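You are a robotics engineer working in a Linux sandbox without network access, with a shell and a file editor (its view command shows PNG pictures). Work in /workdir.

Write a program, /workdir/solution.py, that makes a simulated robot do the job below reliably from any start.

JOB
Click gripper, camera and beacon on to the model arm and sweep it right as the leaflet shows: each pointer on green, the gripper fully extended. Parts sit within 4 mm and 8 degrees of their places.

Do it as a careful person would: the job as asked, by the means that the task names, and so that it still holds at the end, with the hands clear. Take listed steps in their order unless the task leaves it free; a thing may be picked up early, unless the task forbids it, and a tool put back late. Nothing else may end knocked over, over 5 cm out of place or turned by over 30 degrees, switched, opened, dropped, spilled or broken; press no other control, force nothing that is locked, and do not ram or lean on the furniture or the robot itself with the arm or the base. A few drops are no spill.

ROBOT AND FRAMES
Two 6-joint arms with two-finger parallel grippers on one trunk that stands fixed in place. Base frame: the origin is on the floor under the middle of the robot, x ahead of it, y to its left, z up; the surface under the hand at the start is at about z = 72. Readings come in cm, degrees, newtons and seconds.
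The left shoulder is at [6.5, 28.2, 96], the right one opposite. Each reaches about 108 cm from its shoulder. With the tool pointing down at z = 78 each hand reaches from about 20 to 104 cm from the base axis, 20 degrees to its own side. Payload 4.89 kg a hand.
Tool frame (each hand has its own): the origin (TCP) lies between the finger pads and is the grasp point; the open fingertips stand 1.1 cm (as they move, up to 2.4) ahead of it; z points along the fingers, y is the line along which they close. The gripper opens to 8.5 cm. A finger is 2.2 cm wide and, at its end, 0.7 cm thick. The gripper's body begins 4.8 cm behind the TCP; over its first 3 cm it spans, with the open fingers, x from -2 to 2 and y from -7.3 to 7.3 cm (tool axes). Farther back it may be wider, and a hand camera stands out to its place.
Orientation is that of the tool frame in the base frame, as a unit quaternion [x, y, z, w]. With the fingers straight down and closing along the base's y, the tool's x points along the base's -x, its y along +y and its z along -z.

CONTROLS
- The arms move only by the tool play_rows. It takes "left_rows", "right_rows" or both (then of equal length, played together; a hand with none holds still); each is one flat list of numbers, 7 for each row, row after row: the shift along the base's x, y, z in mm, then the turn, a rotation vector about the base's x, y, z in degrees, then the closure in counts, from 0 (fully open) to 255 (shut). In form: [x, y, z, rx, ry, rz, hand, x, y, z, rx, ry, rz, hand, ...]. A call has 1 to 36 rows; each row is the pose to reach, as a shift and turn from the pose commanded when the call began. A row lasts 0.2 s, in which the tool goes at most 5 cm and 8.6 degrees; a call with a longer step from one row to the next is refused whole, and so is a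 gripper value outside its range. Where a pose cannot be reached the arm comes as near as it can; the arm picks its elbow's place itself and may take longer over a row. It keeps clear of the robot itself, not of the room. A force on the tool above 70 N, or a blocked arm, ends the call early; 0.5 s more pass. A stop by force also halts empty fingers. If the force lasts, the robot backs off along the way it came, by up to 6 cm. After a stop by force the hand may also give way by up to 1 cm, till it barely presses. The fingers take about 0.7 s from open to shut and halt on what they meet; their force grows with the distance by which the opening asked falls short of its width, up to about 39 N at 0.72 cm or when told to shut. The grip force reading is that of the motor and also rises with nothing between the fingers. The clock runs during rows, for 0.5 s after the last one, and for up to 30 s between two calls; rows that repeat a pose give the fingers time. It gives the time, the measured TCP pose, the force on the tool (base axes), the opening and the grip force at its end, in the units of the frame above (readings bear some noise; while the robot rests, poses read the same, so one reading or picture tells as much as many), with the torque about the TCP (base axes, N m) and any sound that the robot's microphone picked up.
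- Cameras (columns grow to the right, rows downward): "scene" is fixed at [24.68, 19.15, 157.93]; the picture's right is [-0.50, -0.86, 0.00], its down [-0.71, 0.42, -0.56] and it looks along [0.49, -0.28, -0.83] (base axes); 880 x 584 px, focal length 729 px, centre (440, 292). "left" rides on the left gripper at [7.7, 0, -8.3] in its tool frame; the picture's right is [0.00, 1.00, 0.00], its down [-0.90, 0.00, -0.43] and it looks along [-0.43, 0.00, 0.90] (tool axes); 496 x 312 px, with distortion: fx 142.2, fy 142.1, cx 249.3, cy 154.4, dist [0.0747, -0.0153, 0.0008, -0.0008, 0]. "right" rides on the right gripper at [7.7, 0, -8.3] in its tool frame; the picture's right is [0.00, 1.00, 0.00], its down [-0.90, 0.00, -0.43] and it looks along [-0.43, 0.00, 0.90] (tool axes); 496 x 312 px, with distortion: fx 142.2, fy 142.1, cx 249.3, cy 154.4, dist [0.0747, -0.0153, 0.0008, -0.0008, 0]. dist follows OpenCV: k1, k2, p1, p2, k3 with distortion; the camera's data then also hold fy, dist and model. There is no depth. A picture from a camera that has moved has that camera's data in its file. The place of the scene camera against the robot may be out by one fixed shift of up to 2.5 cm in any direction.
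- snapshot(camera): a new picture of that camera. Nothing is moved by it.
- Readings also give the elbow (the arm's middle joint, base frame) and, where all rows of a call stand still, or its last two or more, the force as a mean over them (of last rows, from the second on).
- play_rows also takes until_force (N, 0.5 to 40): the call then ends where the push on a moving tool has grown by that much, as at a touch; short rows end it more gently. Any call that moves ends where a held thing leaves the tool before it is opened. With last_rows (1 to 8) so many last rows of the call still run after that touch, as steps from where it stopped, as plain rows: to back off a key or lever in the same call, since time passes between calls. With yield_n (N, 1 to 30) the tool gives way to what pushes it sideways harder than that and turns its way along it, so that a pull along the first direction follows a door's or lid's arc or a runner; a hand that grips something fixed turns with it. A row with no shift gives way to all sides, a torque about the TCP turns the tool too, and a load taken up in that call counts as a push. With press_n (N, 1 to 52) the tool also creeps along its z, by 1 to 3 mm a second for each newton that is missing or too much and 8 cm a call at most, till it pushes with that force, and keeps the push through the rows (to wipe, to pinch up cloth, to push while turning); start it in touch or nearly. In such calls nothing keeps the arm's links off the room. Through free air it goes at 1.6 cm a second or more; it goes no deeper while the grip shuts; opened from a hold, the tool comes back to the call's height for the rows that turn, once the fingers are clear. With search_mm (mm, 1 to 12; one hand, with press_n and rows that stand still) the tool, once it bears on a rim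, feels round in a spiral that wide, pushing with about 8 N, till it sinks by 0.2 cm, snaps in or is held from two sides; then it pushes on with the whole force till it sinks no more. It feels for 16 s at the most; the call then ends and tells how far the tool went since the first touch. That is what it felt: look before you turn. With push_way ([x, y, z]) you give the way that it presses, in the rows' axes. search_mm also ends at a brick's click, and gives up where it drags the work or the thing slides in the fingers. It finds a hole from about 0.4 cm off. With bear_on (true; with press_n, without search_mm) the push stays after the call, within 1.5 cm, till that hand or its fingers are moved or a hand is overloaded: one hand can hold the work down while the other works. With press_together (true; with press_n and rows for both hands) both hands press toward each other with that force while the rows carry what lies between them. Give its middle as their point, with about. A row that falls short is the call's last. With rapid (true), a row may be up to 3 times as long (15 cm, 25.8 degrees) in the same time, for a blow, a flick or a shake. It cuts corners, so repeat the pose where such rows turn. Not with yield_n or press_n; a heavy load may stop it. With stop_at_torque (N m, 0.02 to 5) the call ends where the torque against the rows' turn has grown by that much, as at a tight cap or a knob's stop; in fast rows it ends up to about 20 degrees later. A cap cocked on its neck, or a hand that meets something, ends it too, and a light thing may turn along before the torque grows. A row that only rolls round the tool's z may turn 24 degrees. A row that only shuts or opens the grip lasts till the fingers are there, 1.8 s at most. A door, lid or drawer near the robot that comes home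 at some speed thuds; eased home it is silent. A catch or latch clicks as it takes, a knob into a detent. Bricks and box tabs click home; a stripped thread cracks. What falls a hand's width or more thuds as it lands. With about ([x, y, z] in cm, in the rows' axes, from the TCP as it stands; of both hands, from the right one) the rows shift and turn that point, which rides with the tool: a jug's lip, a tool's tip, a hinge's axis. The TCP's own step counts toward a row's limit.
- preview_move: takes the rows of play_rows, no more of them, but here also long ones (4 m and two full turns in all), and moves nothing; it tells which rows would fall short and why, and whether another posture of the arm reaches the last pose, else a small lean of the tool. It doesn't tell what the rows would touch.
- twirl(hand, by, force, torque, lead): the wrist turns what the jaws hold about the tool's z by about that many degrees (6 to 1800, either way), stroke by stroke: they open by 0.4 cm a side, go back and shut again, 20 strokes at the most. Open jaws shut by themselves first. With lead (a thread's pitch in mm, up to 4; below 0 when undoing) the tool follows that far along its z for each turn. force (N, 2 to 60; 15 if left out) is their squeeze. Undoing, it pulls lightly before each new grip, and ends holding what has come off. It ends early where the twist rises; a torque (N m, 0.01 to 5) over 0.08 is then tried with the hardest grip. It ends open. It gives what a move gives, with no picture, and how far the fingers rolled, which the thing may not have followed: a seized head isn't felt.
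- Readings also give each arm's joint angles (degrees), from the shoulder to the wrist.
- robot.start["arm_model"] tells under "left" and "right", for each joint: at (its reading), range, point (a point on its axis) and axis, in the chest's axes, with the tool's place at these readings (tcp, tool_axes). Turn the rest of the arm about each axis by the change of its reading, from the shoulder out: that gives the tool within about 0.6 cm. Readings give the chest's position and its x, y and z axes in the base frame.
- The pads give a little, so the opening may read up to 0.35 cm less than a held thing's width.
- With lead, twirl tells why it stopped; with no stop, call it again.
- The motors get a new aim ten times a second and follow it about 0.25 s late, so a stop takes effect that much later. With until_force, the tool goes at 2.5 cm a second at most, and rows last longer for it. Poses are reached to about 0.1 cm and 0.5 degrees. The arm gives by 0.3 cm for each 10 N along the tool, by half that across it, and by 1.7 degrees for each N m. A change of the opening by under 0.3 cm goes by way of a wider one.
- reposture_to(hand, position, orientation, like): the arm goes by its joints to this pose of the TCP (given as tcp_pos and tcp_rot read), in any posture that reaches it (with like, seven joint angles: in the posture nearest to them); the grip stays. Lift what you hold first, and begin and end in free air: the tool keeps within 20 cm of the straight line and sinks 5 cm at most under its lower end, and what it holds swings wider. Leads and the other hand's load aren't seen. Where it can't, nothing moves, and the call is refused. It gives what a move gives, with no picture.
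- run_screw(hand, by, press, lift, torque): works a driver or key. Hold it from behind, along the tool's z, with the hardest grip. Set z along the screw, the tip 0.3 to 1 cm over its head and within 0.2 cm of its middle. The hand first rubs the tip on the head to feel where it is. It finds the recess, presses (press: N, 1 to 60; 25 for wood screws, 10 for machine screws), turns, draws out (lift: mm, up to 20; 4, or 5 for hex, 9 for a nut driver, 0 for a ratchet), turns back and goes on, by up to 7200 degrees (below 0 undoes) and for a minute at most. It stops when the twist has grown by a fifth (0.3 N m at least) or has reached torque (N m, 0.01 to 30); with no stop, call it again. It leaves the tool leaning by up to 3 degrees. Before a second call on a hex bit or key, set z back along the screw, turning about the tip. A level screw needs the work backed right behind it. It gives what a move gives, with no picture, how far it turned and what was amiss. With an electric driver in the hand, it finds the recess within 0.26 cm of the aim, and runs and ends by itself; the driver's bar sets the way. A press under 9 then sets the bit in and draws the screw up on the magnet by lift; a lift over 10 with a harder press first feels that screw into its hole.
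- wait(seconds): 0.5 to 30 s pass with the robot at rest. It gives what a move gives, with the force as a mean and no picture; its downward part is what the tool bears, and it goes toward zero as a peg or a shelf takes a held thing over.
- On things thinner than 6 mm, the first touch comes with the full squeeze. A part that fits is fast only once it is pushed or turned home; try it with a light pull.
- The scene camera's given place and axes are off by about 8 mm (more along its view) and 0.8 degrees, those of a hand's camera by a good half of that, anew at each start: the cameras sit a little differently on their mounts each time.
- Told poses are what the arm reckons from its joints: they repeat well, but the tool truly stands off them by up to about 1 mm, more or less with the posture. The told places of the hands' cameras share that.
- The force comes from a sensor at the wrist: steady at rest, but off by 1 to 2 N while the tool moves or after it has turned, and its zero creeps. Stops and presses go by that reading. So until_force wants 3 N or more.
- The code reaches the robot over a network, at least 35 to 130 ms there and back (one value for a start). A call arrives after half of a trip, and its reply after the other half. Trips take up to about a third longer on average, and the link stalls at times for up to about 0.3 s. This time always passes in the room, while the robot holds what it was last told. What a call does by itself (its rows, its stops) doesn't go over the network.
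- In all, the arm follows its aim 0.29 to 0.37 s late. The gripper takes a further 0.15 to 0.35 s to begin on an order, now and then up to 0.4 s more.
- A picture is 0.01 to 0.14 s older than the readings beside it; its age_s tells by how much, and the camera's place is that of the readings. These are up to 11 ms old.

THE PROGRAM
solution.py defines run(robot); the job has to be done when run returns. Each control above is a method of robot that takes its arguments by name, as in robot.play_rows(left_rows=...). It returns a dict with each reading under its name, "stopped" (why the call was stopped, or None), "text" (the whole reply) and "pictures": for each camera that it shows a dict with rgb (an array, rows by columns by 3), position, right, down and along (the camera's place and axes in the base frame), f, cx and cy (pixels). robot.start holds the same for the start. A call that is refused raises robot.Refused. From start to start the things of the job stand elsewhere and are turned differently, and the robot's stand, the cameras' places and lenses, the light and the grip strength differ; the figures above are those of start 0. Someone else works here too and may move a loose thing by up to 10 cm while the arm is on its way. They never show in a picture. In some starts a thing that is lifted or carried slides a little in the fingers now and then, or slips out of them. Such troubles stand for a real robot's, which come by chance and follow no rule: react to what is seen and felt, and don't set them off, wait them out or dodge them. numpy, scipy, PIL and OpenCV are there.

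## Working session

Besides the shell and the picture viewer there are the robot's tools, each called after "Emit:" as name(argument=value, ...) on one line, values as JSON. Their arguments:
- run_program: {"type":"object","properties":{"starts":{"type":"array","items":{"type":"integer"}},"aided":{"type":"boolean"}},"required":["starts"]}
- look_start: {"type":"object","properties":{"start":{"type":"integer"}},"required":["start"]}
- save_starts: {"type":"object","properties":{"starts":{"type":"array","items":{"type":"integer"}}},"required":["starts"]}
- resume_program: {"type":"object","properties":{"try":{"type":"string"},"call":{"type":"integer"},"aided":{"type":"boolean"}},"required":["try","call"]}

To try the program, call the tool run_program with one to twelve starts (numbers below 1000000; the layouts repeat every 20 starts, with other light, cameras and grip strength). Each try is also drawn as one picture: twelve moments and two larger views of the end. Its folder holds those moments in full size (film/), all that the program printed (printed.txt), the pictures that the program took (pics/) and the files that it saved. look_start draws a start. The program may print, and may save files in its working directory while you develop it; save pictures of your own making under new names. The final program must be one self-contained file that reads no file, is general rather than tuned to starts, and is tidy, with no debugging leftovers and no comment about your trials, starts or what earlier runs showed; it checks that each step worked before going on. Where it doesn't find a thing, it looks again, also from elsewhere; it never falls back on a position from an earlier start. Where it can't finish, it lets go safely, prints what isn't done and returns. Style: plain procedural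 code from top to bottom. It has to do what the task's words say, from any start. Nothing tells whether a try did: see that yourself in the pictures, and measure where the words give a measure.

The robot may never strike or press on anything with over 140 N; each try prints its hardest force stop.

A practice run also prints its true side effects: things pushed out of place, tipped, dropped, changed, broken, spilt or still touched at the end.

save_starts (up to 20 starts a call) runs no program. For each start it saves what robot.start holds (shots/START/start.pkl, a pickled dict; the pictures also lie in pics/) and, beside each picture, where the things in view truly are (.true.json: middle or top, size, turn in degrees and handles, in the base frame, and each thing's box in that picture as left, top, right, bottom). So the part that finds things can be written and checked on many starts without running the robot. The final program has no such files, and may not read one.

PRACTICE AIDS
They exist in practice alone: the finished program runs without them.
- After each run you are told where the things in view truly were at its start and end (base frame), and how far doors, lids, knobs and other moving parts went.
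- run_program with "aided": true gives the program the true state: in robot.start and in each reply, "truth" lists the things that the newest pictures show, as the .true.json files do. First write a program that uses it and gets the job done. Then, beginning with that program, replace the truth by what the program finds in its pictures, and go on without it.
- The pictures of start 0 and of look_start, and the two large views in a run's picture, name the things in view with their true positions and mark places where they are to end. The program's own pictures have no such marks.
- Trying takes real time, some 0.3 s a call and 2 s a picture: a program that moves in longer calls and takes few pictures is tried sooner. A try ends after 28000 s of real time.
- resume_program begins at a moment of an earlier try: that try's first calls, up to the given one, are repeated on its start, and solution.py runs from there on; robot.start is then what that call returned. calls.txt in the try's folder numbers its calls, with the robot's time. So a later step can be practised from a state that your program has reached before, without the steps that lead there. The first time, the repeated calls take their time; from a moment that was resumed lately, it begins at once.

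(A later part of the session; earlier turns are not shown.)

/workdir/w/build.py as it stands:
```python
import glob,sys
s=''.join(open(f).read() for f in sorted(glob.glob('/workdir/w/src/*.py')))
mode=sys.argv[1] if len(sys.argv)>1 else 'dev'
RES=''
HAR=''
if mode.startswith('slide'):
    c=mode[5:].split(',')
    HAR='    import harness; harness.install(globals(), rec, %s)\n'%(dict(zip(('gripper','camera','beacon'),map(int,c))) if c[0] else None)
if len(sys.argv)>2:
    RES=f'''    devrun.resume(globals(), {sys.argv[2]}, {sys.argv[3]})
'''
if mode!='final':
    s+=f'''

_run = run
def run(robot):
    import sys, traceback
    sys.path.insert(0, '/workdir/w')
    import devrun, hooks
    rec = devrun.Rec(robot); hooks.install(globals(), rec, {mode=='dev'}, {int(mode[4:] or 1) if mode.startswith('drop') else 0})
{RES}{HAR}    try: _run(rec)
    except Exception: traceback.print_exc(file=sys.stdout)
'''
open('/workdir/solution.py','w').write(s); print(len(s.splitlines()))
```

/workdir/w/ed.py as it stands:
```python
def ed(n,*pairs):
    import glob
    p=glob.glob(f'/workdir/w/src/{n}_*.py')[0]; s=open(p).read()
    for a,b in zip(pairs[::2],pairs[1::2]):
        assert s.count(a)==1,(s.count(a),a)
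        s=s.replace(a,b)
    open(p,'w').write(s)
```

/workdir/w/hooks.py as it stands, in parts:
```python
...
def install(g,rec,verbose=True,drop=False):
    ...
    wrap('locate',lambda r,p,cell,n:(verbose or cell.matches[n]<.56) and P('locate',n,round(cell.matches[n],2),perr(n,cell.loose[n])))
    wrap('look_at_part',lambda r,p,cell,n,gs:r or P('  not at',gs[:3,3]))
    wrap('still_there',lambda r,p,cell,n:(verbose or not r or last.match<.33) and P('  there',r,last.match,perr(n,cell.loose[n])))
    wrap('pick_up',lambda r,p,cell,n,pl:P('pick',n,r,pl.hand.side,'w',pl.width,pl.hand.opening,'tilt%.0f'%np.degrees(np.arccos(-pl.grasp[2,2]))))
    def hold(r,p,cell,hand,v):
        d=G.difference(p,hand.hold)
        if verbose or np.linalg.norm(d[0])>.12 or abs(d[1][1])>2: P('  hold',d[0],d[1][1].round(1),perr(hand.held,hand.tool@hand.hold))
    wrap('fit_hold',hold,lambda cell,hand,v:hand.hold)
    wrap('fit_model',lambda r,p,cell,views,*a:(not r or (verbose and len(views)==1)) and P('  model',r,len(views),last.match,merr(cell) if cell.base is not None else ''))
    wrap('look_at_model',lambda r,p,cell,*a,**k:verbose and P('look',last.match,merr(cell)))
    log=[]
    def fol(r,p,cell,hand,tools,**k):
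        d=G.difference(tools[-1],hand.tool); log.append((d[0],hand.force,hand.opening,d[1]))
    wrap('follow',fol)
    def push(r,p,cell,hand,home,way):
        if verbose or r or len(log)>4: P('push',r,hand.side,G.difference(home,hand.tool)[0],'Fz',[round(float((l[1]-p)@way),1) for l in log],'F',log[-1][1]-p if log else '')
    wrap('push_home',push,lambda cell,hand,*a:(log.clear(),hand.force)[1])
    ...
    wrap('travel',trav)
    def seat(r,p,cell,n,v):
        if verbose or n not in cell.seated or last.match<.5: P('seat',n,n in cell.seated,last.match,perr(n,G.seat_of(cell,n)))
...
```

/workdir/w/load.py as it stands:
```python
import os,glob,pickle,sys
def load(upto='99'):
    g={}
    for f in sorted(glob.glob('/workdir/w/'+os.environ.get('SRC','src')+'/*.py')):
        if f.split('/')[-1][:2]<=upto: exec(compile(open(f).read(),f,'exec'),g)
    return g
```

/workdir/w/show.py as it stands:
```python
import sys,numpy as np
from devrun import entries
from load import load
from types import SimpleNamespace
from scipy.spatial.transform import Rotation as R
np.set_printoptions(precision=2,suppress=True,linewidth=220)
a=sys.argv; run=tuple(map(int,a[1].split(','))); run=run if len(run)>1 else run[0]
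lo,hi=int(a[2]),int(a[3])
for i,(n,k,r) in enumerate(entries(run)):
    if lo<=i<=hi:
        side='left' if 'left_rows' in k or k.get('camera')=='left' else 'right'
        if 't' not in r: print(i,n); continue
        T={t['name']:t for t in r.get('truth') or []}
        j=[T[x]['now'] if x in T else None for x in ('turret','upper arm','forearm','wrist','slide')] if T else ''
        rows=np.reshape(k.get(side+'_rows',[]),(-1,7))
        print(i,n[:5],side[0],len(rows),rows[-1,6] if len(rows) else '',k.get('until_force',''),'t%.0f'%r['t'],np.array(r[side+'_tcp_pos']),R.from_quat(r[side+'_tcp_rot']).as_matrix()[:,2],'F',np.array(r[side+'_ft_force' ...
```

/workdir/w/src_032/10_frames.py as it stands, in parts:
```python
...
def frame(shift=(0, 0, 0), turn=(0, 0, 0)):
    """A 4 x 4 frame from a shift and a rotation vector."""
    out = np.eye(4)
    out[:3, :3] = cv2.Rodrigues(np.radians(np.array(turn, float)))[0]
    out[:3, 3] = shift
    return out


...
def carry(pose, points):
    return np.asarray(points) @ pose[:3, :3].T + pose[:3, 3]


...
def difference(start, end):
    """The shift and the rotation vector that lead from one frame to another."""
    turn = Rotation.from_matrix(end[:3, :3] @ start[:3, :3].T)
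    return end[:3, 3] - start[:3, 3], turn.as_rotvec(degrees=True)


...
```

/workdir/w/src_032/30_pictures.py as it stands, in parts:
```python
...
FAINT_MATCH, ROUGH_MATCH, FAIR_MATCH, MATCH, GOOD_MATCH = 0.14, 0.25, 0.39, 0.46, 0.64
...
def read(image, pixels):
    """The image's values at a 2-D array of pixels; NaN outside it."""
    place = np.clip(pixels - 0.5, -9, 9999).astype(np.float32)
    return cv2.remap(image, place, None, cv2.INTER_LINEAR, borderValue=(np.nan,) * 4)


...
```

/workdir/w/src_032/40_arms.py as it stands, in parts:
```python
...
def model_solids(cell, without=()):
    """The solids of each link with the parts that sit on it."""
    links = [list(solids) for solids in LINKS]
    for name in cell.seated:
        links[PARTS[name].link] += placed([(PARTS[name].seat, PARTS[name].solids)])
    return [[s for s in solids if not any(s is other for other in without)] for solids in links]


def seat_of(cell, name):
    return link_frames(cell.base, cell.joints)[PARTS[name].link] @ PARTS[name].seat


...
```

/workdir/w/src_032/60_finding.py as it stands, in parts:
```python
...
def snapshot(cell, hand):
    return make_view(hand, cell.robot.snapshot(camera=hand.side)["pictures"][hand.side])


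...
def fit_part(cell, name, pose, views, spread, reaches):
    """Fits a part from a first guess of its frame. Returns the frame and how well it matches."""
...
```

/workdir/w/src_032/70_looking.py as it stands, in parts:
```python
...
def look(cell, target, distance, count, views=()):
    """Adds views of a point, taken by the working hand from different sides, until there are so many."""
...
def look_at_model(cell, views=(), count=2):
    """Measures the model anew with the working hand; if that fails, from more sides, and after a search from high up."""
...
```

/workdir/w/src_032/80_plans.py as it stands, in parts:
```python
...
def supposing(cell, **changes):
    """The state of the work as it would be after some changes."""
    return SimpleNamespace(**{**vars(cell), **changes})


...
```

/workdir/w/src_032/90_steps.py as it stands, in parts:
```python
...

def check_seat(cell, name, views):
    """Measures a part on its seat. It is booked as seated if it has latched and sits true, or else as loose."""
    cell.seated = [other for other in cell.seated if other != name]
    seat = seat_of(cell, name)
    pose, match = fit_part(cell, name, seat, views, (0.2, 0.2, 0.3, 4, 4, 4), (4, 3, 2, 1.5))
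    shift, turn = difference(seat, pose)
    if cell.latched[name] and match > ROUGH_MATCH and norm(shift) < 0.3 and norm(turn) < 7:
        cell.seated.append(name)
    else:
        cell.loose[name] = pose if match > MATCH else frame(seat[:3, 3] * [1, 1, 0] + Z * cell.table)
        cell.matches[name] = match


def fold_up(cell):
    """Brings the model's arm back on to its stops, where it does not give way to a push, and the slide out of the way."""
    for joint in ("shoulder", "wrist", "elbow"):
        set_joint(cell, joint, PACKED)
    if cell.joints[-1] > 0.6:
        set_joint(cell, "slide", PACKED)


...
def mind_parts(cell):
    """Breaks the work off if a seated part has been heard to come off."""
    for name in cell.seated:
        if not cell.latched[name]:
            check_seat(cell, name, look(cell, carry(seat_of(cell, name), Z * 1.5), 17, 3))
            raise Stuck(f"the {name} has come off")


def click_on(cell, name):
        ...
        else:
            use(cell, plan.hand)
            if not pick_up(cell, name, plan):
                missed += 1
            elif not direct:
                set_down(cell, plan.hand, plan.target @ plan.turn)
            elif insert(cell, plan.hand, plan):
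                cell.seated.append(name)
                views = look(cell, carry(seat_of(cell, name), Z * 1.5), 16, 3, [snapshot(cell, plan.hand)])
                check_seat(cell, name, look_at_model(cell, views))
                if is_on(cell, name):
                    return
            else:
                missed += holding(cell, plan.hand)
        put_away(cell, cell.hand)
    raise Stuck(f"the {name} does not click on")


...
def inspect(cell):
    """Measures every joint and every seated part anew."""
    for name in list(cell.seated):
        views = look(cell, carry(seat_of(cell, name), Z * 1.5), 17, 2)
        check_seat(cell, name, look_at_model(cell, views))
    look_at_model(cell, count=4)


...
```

Emit:
run_program(starts=[6,10,0,5], aided=true)

```text
start 6: the program ran to its end; ended at 476 s after 221 calls; force stops 0; side effects: none; picture: runs/032_start6/film.png
truly, at the start (base frame, cm): beacon middle [91.8, 21.6, 73.9], turned 26.0 degrees; model gripper middle [65.5, 7.8, 74.2], turned -165.0 degrees; model camera middle [72.5, 26.4, 73.9], turned 145.0 degrees; parts block middle [68.5, 26.8, 72.6], turned -103.0 degrees; turret middle [77.5, -3.7, 81.0], turned to -45.0 degrees (shut -45.0, open 0.0); upper arm middle [82.8, 1.6, 82.5], turned to -90.0 degrees (shut -90.0, open 45.0)
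truly, at the end (base frame, cm): beacon middle [91.8, 21.6, 73.9], turned 26.0 degrees; model gripper middle [90.2, 9.1, 89.5], turned 135.0 degrees; model camera middle [92.3, 11.2, 86.4], turned 135.0 degrees; parts block middle [68.5, 26.8, 72.6], turned -103.0 degrees
truly, parts that move: turret turns from -45 (shut) to 0 (open) degrees: -45 at the start, -45 to -44.6 on the way, -44.9 at the end; upper arm turns from -90 (shut) to 45 (open) degrees: -90 at the start, -90 to -88.8 on the way, -90 at the end; slide slides from 0 (shut) to 30 (open) mm: -0 at the start, -0 to 30 on the way, -0 at the end; wrist turns from -30 (shut) to 90 (open) degrees: 90 at the start, 86.4 to 90 on the way, 90 at the end; forearm turns from 0 (shut) to 110 (open) degrees: -0 at the start, -0 to 0.1 on the way, -0 at the end
03 -0.04  0.02] dyaw0 tilt0/1
[46]     err foot 0.06 z +0.07 swing +1.1
[48]     err foot 0.04 z +0.01 swing +1.2
   [53]  snap
[60]   model 0 3 0.86 db[-0.01 -0.03 -0.06] yaw0.2 j[-44.7   0.   -0.   90.   -0. ] dj[-0.21  0.18 -0.11  0.09  0.05]
[60] ON gripper after 29
[68] pick gripper True left w 2.96 2.99 tilt8
   [69]  pop
   [71] 13 (left hand): the force on the tool changed by as muc 
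[73] set_down [72.   14.   71.94]
[88] stroke slide left -0.6 op [2.41, 2.41] dF [0, 2, 3, 4, 0, 0]
[94]   model 0 3 0.84 db[-0.02 -0.02 -0.06] yaw-0.1 j[-44.9   0.   -0.   89.6  -0. ] dj[0.08 0.07 0.11 0.08 0.  ]
[94] slide l [-44.8   0.    0.1  89.8   0. ]
[108] pick gripper True left w 2.96 2.99 tilt8
[108] TRIAL gripper slid 0.00 swung 0.0 lean 0 cam+0
[110]     err foot 0.03 z -0.03 swing +0.2
[112]     err foot 0.04 z -0.04 swing +0.4
   [117]  snap
[124]   model 0 3 0.86 db[ 0.   -0.03 -0.06] yaw0.2 j[-44.6   0.   -0.   89.5  -0. ] dj[-0.22 -0.01  0.04  0.37  0.11]
[124] ON gripper after 47
[138] pick camera True left w 2.17 2.2 tilt7
[138] TRIAL camera slid 0.49 swung 4.8 lean 12 cam-1
[140]   hold [0.1  0.   0.54] -0.5 d[-0.03 -0.   -0.05] dyaw-0 tilt0/5
[140]     err foot 0.20 z -0.05 swing +4.3
[142]     err foot 0.20 z -0.05 swing +4.3
[153] push -0.007861795902465793 left [ 0.02 -0.06 -0.01] Fz [1.5, 2.8, 4.6, 6.9, 6.9, 6.9, 6.0, 6.6, 8.4, 9.9] F [-0.6  0.   9.9]
   [157]  snap
[164]   model 0 3 0.85 db[-0.   -0.05 -0.06] yaw-0.1 j[-44.7   0.   -0.   86.5  -0. ] dj[ 0.14  0.48 -0.85  0.42  0.03]
[164] ON camera after 40
[167]   there True 0.27 d[ 0.04 -0.04  0.02] dyaw-1 tilt3/4
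[169]   there False 0.0 d[ 0.04 -0.04  0.02] dyaw-1 tilt3/4
[170] pick camera False left w 2.17 3.8 tilt16
[174]   model 0 2 0.87 db[-0.03 -0.05 -0.05] yaw-0.1 j[-44.7   0.   -0.   86.5  -0. ] dj[ 0.12 -0.13  0.11  0.21  0.03]
[189]   model 0 3 0.86 db[ 0.   -0.07 -0.04] yaw-0.1 j[-44.8   0.    0.   90.   -0. ] dj[ 0.16 -0.1   0.15 -0.11  0.04]
[189] wrist l [-44.6  -0.1   0.3  90.    0. ]
   [204]  pop
[204] pick camera True left w 2.17 2.2 tilt16
[204] TRIAL camera slid 0.00 swung 0.0 lean 16 cam+1
[206]     err foot 0.01 z -0.02 swing +0.1
[208]     err foot 0.01 z -0.01 swing +0.3
   [212]  snap
[220]   model 0 3 0.83 db[-0.02 -0.02 -0.04] yaw-0.1 j[-44.9   0.   -0.   90.   -0. ] dj[ 0.01 -0.23  0.13  0.3   0.03]
[220] ON camera after 46
[221] end db[-0.02 -0.02 -0.04] yaw-0.1 j[-44.9   0.   -0.   90.   -0. ] dj[ 0.04 -0.28  0.33  0.07  0.02] ['gripper', 'camera'] cpu 27
Done.

start 10: the program ran to its end; ended at 474 s after 213 calls; force stops 0; side effects: none; picture: runs/032_start10/film.png
truly, at the start (base frame, cm): beacon middle [69.0, 31.0, 73.9], turned -3.0 degrees; model gripper middle [75.4, 7.7, 74.2], turned -113.0 degrees; model camera middle [80.7, 15.0, 73.9], turned 124.0 degrees; parts block middle [73.5, 22.3, 72.6], turned -90.0 degrees; turret middle [77.5, -3.7, 81.0], turned to -45.0 degrees (shut -45.0, open 0.0); upper arm middle [82.8, 1.6, 82.5], turned to -90.0 degrees (shut -90.0, open 45.0); slide middle [90.2, 9.0, 86.9], slid to -0.0 (shut 0.0, open 3.0); wrist middle [90.8, 9.6, 84.7], turned to 90.0 degrees (shut -30.0, open 90.0); forearm middle [89.0, 7.8, 82.5], turned to -0.0 degrees (shut 0.0, open 110.0); arm leaflet middle [107.6, 23.0, 85.3], turned -80.0 degrees
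truly, at the end (base frame, cm): beacon middle [69.0, 31.0, 73.9], turned -3.0 degrees; model gripper middle [90.4, 9.4, 89.5], turned -44.0 degrees; model camera middle [92.4, 11.4, 86.3], turned 136.0 degrees
truly, parts that move: turret turns from -45 (shut) to 0 (open) degrees: -45 at the start, -45 to -44.5 on the way, -44.5 at the end; upper arm turns from -90 (shut) to 45 (open) degrees: -90 at the start, -90 to -88.8 on the way, -90 at the end; slide slides from 0 (shut) to 30 (open) mm: -0 at the start, -0 to 30 on the way, -0 at the end; wrist turns from -30 (shut) to 90 (open) degrees: 90 at the start, 87 to 90 on the way, 87.1 at the end; forearm turns from 0 (shut) to 110 (open) degrees: -0 at the start, -0 to 0.1 on the way, -0 at the end
[45] pick gripper True left w 2.96 3.0 tilt9
[45] TRIAL gripper slid 0.35 swung -1.4 lean 0 cam+0
[47]   hold [0.14 0.   0.43] 1.8 d[ 0.06 -0.06 -0.14] dyaw0 tilt2/2
[47]     err foot 0.03 z -0.10 swing +0.5
[49]     err foot 0.03 z -0.10 swing +0.6
   [55]  snap
[55] push 0.0 left [ 0.03  0.02 -0.11] Fz [0.1, 1.6, -1.3, 1.9, 2.9] F [0.2 1.2 2.9]
[62]   model 0 3 0.86 db[-0.06 -0.04 -0.03] yaw0.4 j[-44.9   0.   -0.   89.9  -0. ] dj[-0.32  0.07 -0.14  0.12  0.14]
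[62] ON gripper after 31
[70] pick gripper True left w 2.96 3.0 tilt8
   [71]  pop
[75] set_down [66.   12.   71.97]
[90] stroke slide left -0.6 op [2.4, 2.4] dF [0, 2, 3, 6, 0, 1]
[96]   model 0 3 0.81 db[-0.04 -0.02 -0.05] yaw0.2 j[-44.7   0.   -0.   89.3  -0. ] dj[-0.2  -0.1   0.16  0.26  0.03]
[96] slide l [-44.9  -0.1   0.1  89.7   0. ]
[110] pick gripper True left w 2.96 3.0 tilt8
[110] TRIAL gripper slid 0.00 swung 0.0 lean 0 cam+0
[112]     err foot 0.01 z -0.04 swing +0.3
[114]     err foot 0.01 z -0.05 swing +0.6
   [119]  snap
[126]   model 0 3 0.85 db[-0.04 -0.04 -0.03] yaw0.4 j[-44.6   0.   -0.   89.5  -0. ] dj[-0.24 -0.13  0.02  0.08  0.06]
[126] ON gripper after 47
[140] pick camera True left w 2.17 2.2 tilt14
[140] TRIAL camera slid 0.54 swung -1.8 lean 12 cam-1
[142]   hold [0.1  0.   0.53] -0.3 d[ 0.01  0.02 -0.07] dyaw0 tilt0/2
[142]     err foot 0.09 z -0.00 swing -2.1
[144]     err foot 0.09 z -0.00 swing -2.1
   [148]  snap
[155]   model 0 3 0.84 db[-0.02 -0.05  0.04] yaw0.3 j[-44.6   0.   -0.   88.3  -0. ] dj[-0.21 -0.36 -0.06  0.57  0.04]
[155] ON camera after 29
   [164]  pop
[164] pick camera True left w 2.17 2.2 tilt16
[170] set_down [66.   12.   72.04]
[175]   model 0 2 0.86 db[-0.06 -0.01 -0.  ] yaw0.3 j[-44.6   0.    0.   88.3  -0. ] dj[-0.31 -0.15 -0.26  1.08  0.06]
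[189] pick camera True left w 2.17 2.2 tilt8
[189] TRIAL camera slid 0.38 swung 4.5 lean 12 cam-1
[191]   hold [0.08 0.   0.47] -0.3 d[ 0.01  0.02 -0.09] dyaw-0 tilt1/3
[191]     err foot 0.18 z -0.09 swing +4.2
[193]     err foot 0.17 z -0.07 swing +4.2
[201] push -0.0005942454257836404 left [-0.01 -0.02  0.  ] Fz [0.1, 3.1, 2.9, 5.7, 7.6, 8.9, 10.9] F [ 1.   0.4 10.9]
   [205]  snap
[212]   model 0 3 0.85 db[-0.02 -0.03  0.05] yaw0.4 j[-44.5   0.   -0.   87.1  -0. ] dj[-0.32 -0.34 -0.15  0.8   0.04]
[212] ON camera after 37
[213] end db[-0.02 -0.03  0.05] yaw0.4 j[-44.5   0.   -0.   87.1  -0. ] dj[-0.32 -0.56  0.6  -0.13  0.02] ['gripper', 'camera'] cpu 26
Done.

start 0: the program ran to its end; ended at 455 s after 203 calls; force stops 0; side effects: none; picture: runs/032_start0/film.png
truly, at the start (base frame, cm): beacon middle [61.7, 14.3, 73.9], turned -30.0 degrees; model gripper middle [62.5, 3.1, 74.2], turned -49.0 degrees; model camera middle [77.6, 5.2, 73.9], turned 107.0 degrees; turret middle [72.5, -13.7, 81.0], turned to -45.0 degrees (shut -45.0, open 0.0); upper arm middle [77.8, -8.4, 82.5], turned to -90.0 degrees (shut -90.0, open 45.0); slide middle [85.2, -1.0, 86.9], slid to -0.0 (shut 0.0, open 3.0); forearm middle [84.0, -2.2, 82.5], turned to -0.0 degrees (shut 0.0, open 110.0); wrist middle [85.8, -0.4, 84.7], turned to 90.0 degrees (shut -30.0, open 90.0); parts block middle [74.6, 2.9, 72.6], turned -75.0 degrees; arm leaflet middle [96.9, 9.8, 85.3], turned -75.0 degrees
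truly, at the end (base frame, cm): beacon middle [61.7, 14.3, 73.9], turned -30.0 degrees; model gripper middle [85.1, -0.6, 89.5], turned -44.0 degrees; model camera middle [87.1, 1.5, 86.4], turned 136.0 degrees; turret middle [72.5, -13.7, 81.0], turned to -44.0 degrees (shut -45.0, open 0.0)
truly, parts that move: turret turns from -45 (shut) to 0 (open) degrees: -45 at the start, -45 to -44 on the way, -44 at the end; upper arm turns from -90 (shut) to 45 (open) degrees: -90 at the start, -90 to -89.9 on the way, -90 at the end; slide slides from 0 (shut) to 30 (open) mm: -0 at the start, -0 to 30 on the way, -0 at the end; forearm turns from 0 (shut) to 110 (open) degrees: -0 at the start, -0 to 0.1 on the way, -0 at the end; wrist turns from -30 (shut) to 90 (open) degrees: 90 at the start, 88.9 to 90 on the way, 88.9 at the end
[45] pick gripper True left w 2.96 2.99 tilt5
[45] TRIAL gripper slid 0.42 swung 2.6 lean 0 cam+0
[47]   hold [-0.04  0.    0.54] -1.0 d[ 0.03 -0.06 -0.12] dyaw-0 tilt1/2
[47]     err foot 0.00 z -0.11 swing +1.6
[49]     err foot 0.03 z -0.12 swing +1.6
   [54]  snap
[62]   model 0 3 0.7 db[-0.01 -0.06 -0.11] yaw0.3 j[-44.5   0.   -0.   90.   -0. ] dj[-0.04 -0.22  0.44 -0.51  0.14]
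[62] ON gripper after 31
   [70]  pop
[70] pick gripper True left w 2.96 2.99 tilt8
[75] set_down [70.   14.   71.89]
[89] stroke slide left -0.6 op [2.39, 2.37] dF [1, 3, 4, 7, 0, 0]
[95]   model 0 3 0.71 db[-0.01 -0.04 -0.09] yaw0.4 j[-44.5   0.   -0.   90.   -0. ] dj[0.02 0.12 0.09 0.14 0.04]
[95] slide l [-44.5   0.1   0.6  89.2  -0. ]
[108] pick gripper True left w 2.96 2.99 tilt8
[108] TRIAL gripper slid 0.00 swung 0.0 lean 0 cam+0
[110]     err foot 0.03 z -0.05 swing +0.2
[112]     err foot 0.04 z -0.09 swing +0.6
   [117]  snap
[125]   model 0 3 0.72 db[ 0.02 -0.06 -0.15] yaw0.4 j[-44.2   0.   -0.   90.   -0. ] dj[-0.11 -0.18  0.51 -0.26  0.14]
[125] ON gripper after 46
[139] pick camera True left w 2.17 2.21 tilt12
[139] TRIAL camera slid 0.52 swung 0.3 lean 12 cam-1
[141]   hold [0.12 0.   0.6 ] 0.7 d[ 0.13  0.13 -0.18] dyaw-0 tilt1/1
[141]     err foot 0.00 z -0.10 swing +0.9
[143]     err foot 0.00 z -0.07 swing +1.0
   [147]  snap
[154]   model 0 3 0.74 db[ 0.02 -0.07  0.05] yaw0.5 j[-44.2   0.   -0.   90.   -0. ] dj[-0.32 -0.47  0.32  0.42  0.03]
[154] ON camera after 29
   [163]  pop
[163] pick camera True left w 2.17 2.21 tilt12
[168] set_down [70.   14.   72.05]
[172]   model 0 2 0.71 db[-0.01 -0.02 -0.04] yaw-0.0 j[-44.1   0.   -0.   90.   -0. ] dj[ 0.39 -0.04  0.2   0.18  0.07]
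[187] pick camera True left w 2.17 2.21 tilt13
[187] TRIAL camera slid 0.33 swung -0.9 lean 12 cam-1
[189]   hold [0.06 0.   0.33] -0.5 d[ 0.07  0.11 -0.14] dyaw0 tilt1/1
[189]     err foot 0.05 z -0.01 swing -1.4
[191]     err foot 0.05 z -0.02 swing -1.4
   [195]  snap
[202]   model 0 3 0.71 db[-0.05 -0.02  0.04] yaw0.2 j[-44.    0.   -0.   88.9  -0. ] dj[-0.16 -0.48  0.35  0.61  0.14]
[202] ON camera after 30
[203] end db[-0.05 -0.02  0.04] yaw0.2 j[-44.    0.   -0.   88.9  -0. ] dj[-0.31 -0.37  0.17 -0.15  0.06] ['gripper', 'camera'] cpu 27
Done.

start 5: the program ran to its end; ended at 1746 s after 818 calls; force stops 0; side effects: none; picture: runs/032_start5/film.png
truly, at the start (base frame, cm): beacon middle [66.3, 26.3, 73.9], turned 91.0 degrees; model gripper middle [61.1, -4.0, 74.2], turned 44.0 degrees; model camera middle [75.2, 7.9, 73.9], turned -95.0 degrees; turret middle [77.5, -3.7, 81.0], turned to -45.0 degrees (shut -45.0, open 0.0); upper arm middle [82.8, 1.6, 82.5], turned to -90.0 degrees (shut -90.0, open 45.0); parts block middle [73.5, 22.3, 72.6], turned -90.0 degrees; slide middle [90.2, 9.0, 86.9], slid to -0.0 (shut 0.0, open 3.0); wrist middle [90.8, 9.6, 84.7], turned to 90.0 degrees (shut -30.0, open 90.0); forearm middle [89.0, 7.8, 82.5], turned to -0.0 degrees (shut 0.0, open 110.0)
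truly, at the end (base frame, cm): beacon middle [60.7, 34.4, 73.9], turned 95.0 degrees; model gripper middle [4.8, 20.9, 6.1], turned 13.0 degrees; model camera middle [75.2, 7.9, 73.9], turned -95.0 degrees; slide middle [77.5, 14.3, 86.9], slid to 0.0 (shut 0.0, open 3.0); wrist middle [77.5, 15.1, 84.7], turned to 90.0 degrees (shut -30.0, open 90.0); forearm middle [77.5, 12.6, 82.5], turned to -0.0 degrees (shut 0.0, open 110.0)
truly, parts that move: turret turns from -45 (shut) to 0 (open) degrees: -45 at the start, -45 to -0 on the way, -0.1 at the end; upper arm turns from -90 (shut) to 45 (open) degrees: -90 at the start, -90 to -88.6 on the way, -90 at the end; slide slides from 0 (shut) to 30 (open) mm: -0 at the start, -0 to 30 on the way, 0 at the end; wrist turns from -30 (shut) to 90 (open) degrees: 90 at the start, 88.6 to 90 on the way, 90 at the end; forearm turns from 0 (shut) to 110 (open) degrees: -0 at the start, -0 to 27.1 on the way, -0 at the end
  model 0 2 0.21 db[-0.03 -0.11  0.17] yaw0.4 j[-5.6  0.  27.1 90.   0. ] dj[-39.71  -0.22 -26.98  -0.35   0.07]
[89]   model 0 3 0.83 db[-0.01 -0.08  0.08] yaw-0.0 j[-0.1  0.  -0.  90.   0. ] dj[ 0.2   0.07 -0.25 -0.41  0.07]
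[89] elbow l [ 0.1  0.1 -0.1 89.3  0.1]
[121]   not at [71.7  10.48 72.17]
[127]   on seat? gripper False 0.12
[143] survey [109.39  26.53  85.82]
[173]   not at [73.2  18.8  72.17]
[190] survey [109.7   26.77  85.84]
[211]   not at [72.8  24.8  72.19]
[227] survey [109.7   26.77  85.83]
Stopped: the gripper is nowhere to be seen
[228] end db[-0.18 -0.15  0.18] yaw0.0 j[-0.1  0.  -0.  90.   0. ] dj[-0.37 -0.75  0.44 -0.01  0.06] [] cpu 39
[244] survey [109.7   26.76  85.85]
[250]   on seat? gripper False 0.14
[266] survey [109.7   26.77  85.84]
[273]   not at [73.2  18.8  72.19]
[290] survey [109.7   26.77  85.84]
[319]   not at [73.2  18.8  72.19]
[335] survey [109.39  26.53  85.85]
[355]   not at [72.8 24.8 72.2]
Stopped: the gripper is nowhere to be seen
[356] end db[-0.2  -0.16  0.2 ] yaw0.0 j[-0.1  0.  -0.  90.   0. ] dj[-0.43 -0.87  0.6  -0.26  0.09] [] cpu 69
[372] survey [109.51  26.41  85.85]
[403]   not at [73.2 18.8 72.2]
[409]   on seat? gripper False 0.09
[426] survey [109.39  26.52  85.85]
[455]   not at [72.8 24.8 72.2]
[471] survey [109.7   26.77  85.85]
[487] survey [109.39  26.53  85.85]
[514]   not at [72.8 24.8 72.2]
Stopped: the gripper is nowhere to be seen
[515] end db[-0.19 -0.16  0.2 ] yaw0.0 j[-0.1  0.  -0.  90.   0. ] dj[-0.38 -0.76  0.43 -0.15  0.09] [] cpu 99
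[531] survey [109.39  26.53  85.86]
[545]   not at [73.2  18.8  72.21]
[551]   on seat? gripper False 0.04
[568] survey [109.7   26.78  85.83]
[598]   not at [73.2  18.8  72.18]
[614] survey [109.39  26.53  85.84]
[643]   not at [73.2  18.8  72.19]
[660] survey [109.39  26.53  85.86]
[688]   not at [72.8  24.8  72.21]
Stopped: the gripper is nowhere to be seen
[690] end db[-0.2  -0.15  0.21] yaw0.1 j[-0.1  0.  -0.  90.   0. ] dj[-0.49 -0.87  0.44  0.39  0.13] [] cpu 128
[706] survey [109.7   26.76  85.85]
[714]   not at [73.2 18.8 72.2]
[720]   on seat? gripper False 0.04
[737] survey [109.39  26.53  85.86]
[744]   not at [73.2  18.8  72.21]
[761] survey [109.39  26.52  85.84]
[791]   not at [73.2  18.8  72.19]
[808] survey [109.7   26.77  85.84]
[816]   not at [73.2  18.8  72.19]
Stopped: the gripper is nowhere to be seen
[818] end db[-0.18 -0.16  0.19] yaw0.1 j[-0.1  0.  -0.  90.   0. ] dj[-0.44 -0.74  0.43 -0.08  0.1 ] [] cpu 158
Not done: camera
```

```bash
cd /workdir/w; head -22 ../runs/032_start5/printed.txt | cut -c1-200; python show.py 32,5 64 75 | cut -c1-200
```

```text
[44] pick gripper True left w 2.96 2.99 tilt13
[44] TRIAL gripper slid 0.42 swung -4.6 lean 0 cam+0
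[47]   hold [0.2 0.  0.5] 3.1 d[ 0.05 -0.14  0.07] dyaw-0 tilt3/5
[47]     err foot 0.07 z -0.10 swing -1.5
[49]     err foot 0.07 z -0.13 swing -1.2
   [54]  snap
[61]   model 0 3 0.83 db[-0.03 -0.11  0.17] yaw0.4 j[-45.    0.   -0.   89.8  -0. ] dj[-0.27 -0.07 -0.12  0.01  0.06]
[61] ON gripper after 30
[69] pick gripper True left w 2.96 2.99 tilt8
   [70] 14 (left hand): the held thing left the tool; the comma pop, thud
[70]   travel failed left [65.71 12.   79.53] [71.37 10.46 90.91]
[70] set_down [66.   12.   72.17]
   [71]  thud
[74]   model 0 2 0.21 db[-0.03 -0.11  0.17] yaw0.4 j[-5.6  0.  27.1 90.   0. ] dj[-39.71  -0.22 -26.98  -0.35   0.07]
[89]   model 0 3 0.83 db[-0.01 -0.08  0.08] yaw-0.0 j[-0.1  0.  -0.  90.   0. ] dj[ 0.2   0.07 -0.25 -0.41  0.07]
[89] elbow l [ 0.1  0.1 -0.1 89.3  0.1]
[121]   not at [71.7  10.48 72.17]
[127]   on seat? gripper False 0.12
[143] survey [109.39  26.53  85.82]
[173]   not at [73.2  18.8  72.17]
[190] survey [109.7   26.77  85.84]
[211]   not at [72.8  24.8  72.19]
64 play_ l 9 118.0  t134 [89.52  9.68 96.28] [ 0.1  -0.1  -0.99] F [-2.5  2.  -1. ] M [-0.3  -0.45  0.01] 4.52 0.1   [-45.0, -90.0, -0.0, 89.8, -0.0]
65 snapshot
66 play_ l 12 118.0 6 t138 [90.02  9.13 91.3 ] [ 0.1  -0.1  -0.99] F [-0.5 -0.1  0. ] M [ 0.   -0.06  0.02] 4.52 0.1   [-45.0, -90.0, -0.0, 89.8, -0.0]
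67 snapshot
68 play_ l 4 253.0  t140 [90.05  9.18 91.33] [ 0.1  -0.1  -0.99] F [1.  1.8 0.5] M [ 0.01 -0.08  0.01] 2.99 34.5   [-45.0, -90.0, 0.0, 90.0, -0.0]
69 play_ l 9 253.0  t142 [90.06  9.15 94.77] [ 0.09 -0.1  -0.99] F [-1.7  0.2 -5.1] M [ 0.05 -0.06 -0.01] 2.99 33.4   [-45.0, -88.6, 0.1, 88.6, 3.0]
70 play_ l 23 253.0  t146 [71.37 10.46 90.91] [ 0.15 -0.   -0.99] F [-1.5  1.4 -0.8] M [-0.2  -0.31 -0.02] 0.0 27.1 stopped in row 14 (left hand): the held  pop, thud [-0.0, -90.0, 27.1, 90.0, -0.0]
71 play_ l 8 0.0  t148 [78.8   2.67 91.12] [ 0.44  0.   -0.9 ] F [-1.5  2.3  0. ] M [-0.31 -0.26 -0.16] 8.53 0.1  thud [-5.6, -90.0, 27.1, 90.0, 0.0]
72 snapshot
73 play_ l 22 0.0  t153 [83.91  4.06 92.49] [-0.   -0.23 -0.97] F [-5.6  4.5 -3.7] M [-0.71 -0.95  0.24] 8.53 0.0   [-5.6, -90.0, 27.1, 90.0, 0.0]
74 snapshot
75 play_ l 4 142.0  t158 [83.92  4.06 92.49] [-0.   -0.23 -0.97] F [-5.5  4.4 -3.6] M [-0.69 -0.92  0.23] 3.81 0.0   [-5.6, -90.0, 27.1, 90.0, 0.0]
```

```bash
cd /workdir/w; export OMP_NUM_THREADS=1 OPENBLAS_NUM_THREADS=1; python - <<'E'
from ed import ed
import glob
p=glob.glob('src/90_*')[0]; s=open(p).read()
a=s.index('def check_seat'); b=s.index('def fold_up')
s=s[:a]+'''def check_seat(cell, name, views=()):
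    """Measures a seated part, if need be twice. It is booked as loose unless it has latched and sits true."""
    others = [other for other in cell.seated if other != name]
    for count in (3, 6):
        views = look_at_model(cell, look(cell, carry(seat_of(cell, name), Z * 1.5), 16, count, views))
        seat = seat_of(cell, name)
        pose, match = fit_part(supposing(cell, seated=others), name, seat, views, (0.2, 0.2, 0.3, 4, 4, 4), (4, 3, 2, 1.5))
        shift, turn = difference(seat, pose)
        if cell.latched[name] and match > ROUGH_MATCH and norm(shift) < 0.3 and norm(turn) < 7:
            return
    cell.seated, cell.matches[name] = others, match
    cell.loose[name] = pose if match > MATCH else frame(seat[:3, 3] * [1, 1, 0] + Z * cell.table)


'''+s[b:]
open(p,'w').write(s)
ed('90','check_seat(cell, name, look(cell, carry(seat_of(cell, name), Z * 1.5), 17, 3))','check_seat(cell, name)',
'''                views = look(cell, carry(seat_of(cell, name), Z * 1.5), 16, 3, [snapshot(cell, plan.hand)])
                check_seat(cell, name, look_at_model(cell, views))
''','''                check_seat(cell, name, [snapshot(cell, plan.hand)])
''','''    for name in list(cell.seated):
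        views = look(cell, carry(seat_of(cell, name), Z * 1.5), 17, 2)
        check_seat(cell, name, look_at_model(cell, views))
''','''    for name in cell.seated:
        check_seat(cell, name)
''')
s=open('hooks.py').read()
s=s.replace("def seat(r,p,cell,n,v):","def seat(r,p,cell,n,*v):").replace("""lambda r,p,cell,views,*a:(not r or (verbose and len(views)==1)) and""","""lambda r,p,cell,views,*a:(bool(r)==(len(a)>2 and a[0]==.4) or (verbose and len(views)==1)) and""")
open('hooks.py','w').write(s)
E
python dry.py plain 5 1; rm -rf src_033; cp -r src src_033; python build.py quiet
```

```text
5 gl8 (z100/30) cl12 (z97/25) bl4 (z81/20) tul>0 ell>48 wrl>40 shr>106 slr>4  0 rows 2164 calls 247 cpu 12 route 6
1 gl0 (z98/32) cl4 (z91/45) bl4 (z87/20) tul>0 ell>48 wrl>40 shl>58 shl>106 slr>4  0 rows 2520 calls 274 cpu 14 route 10
1665
```

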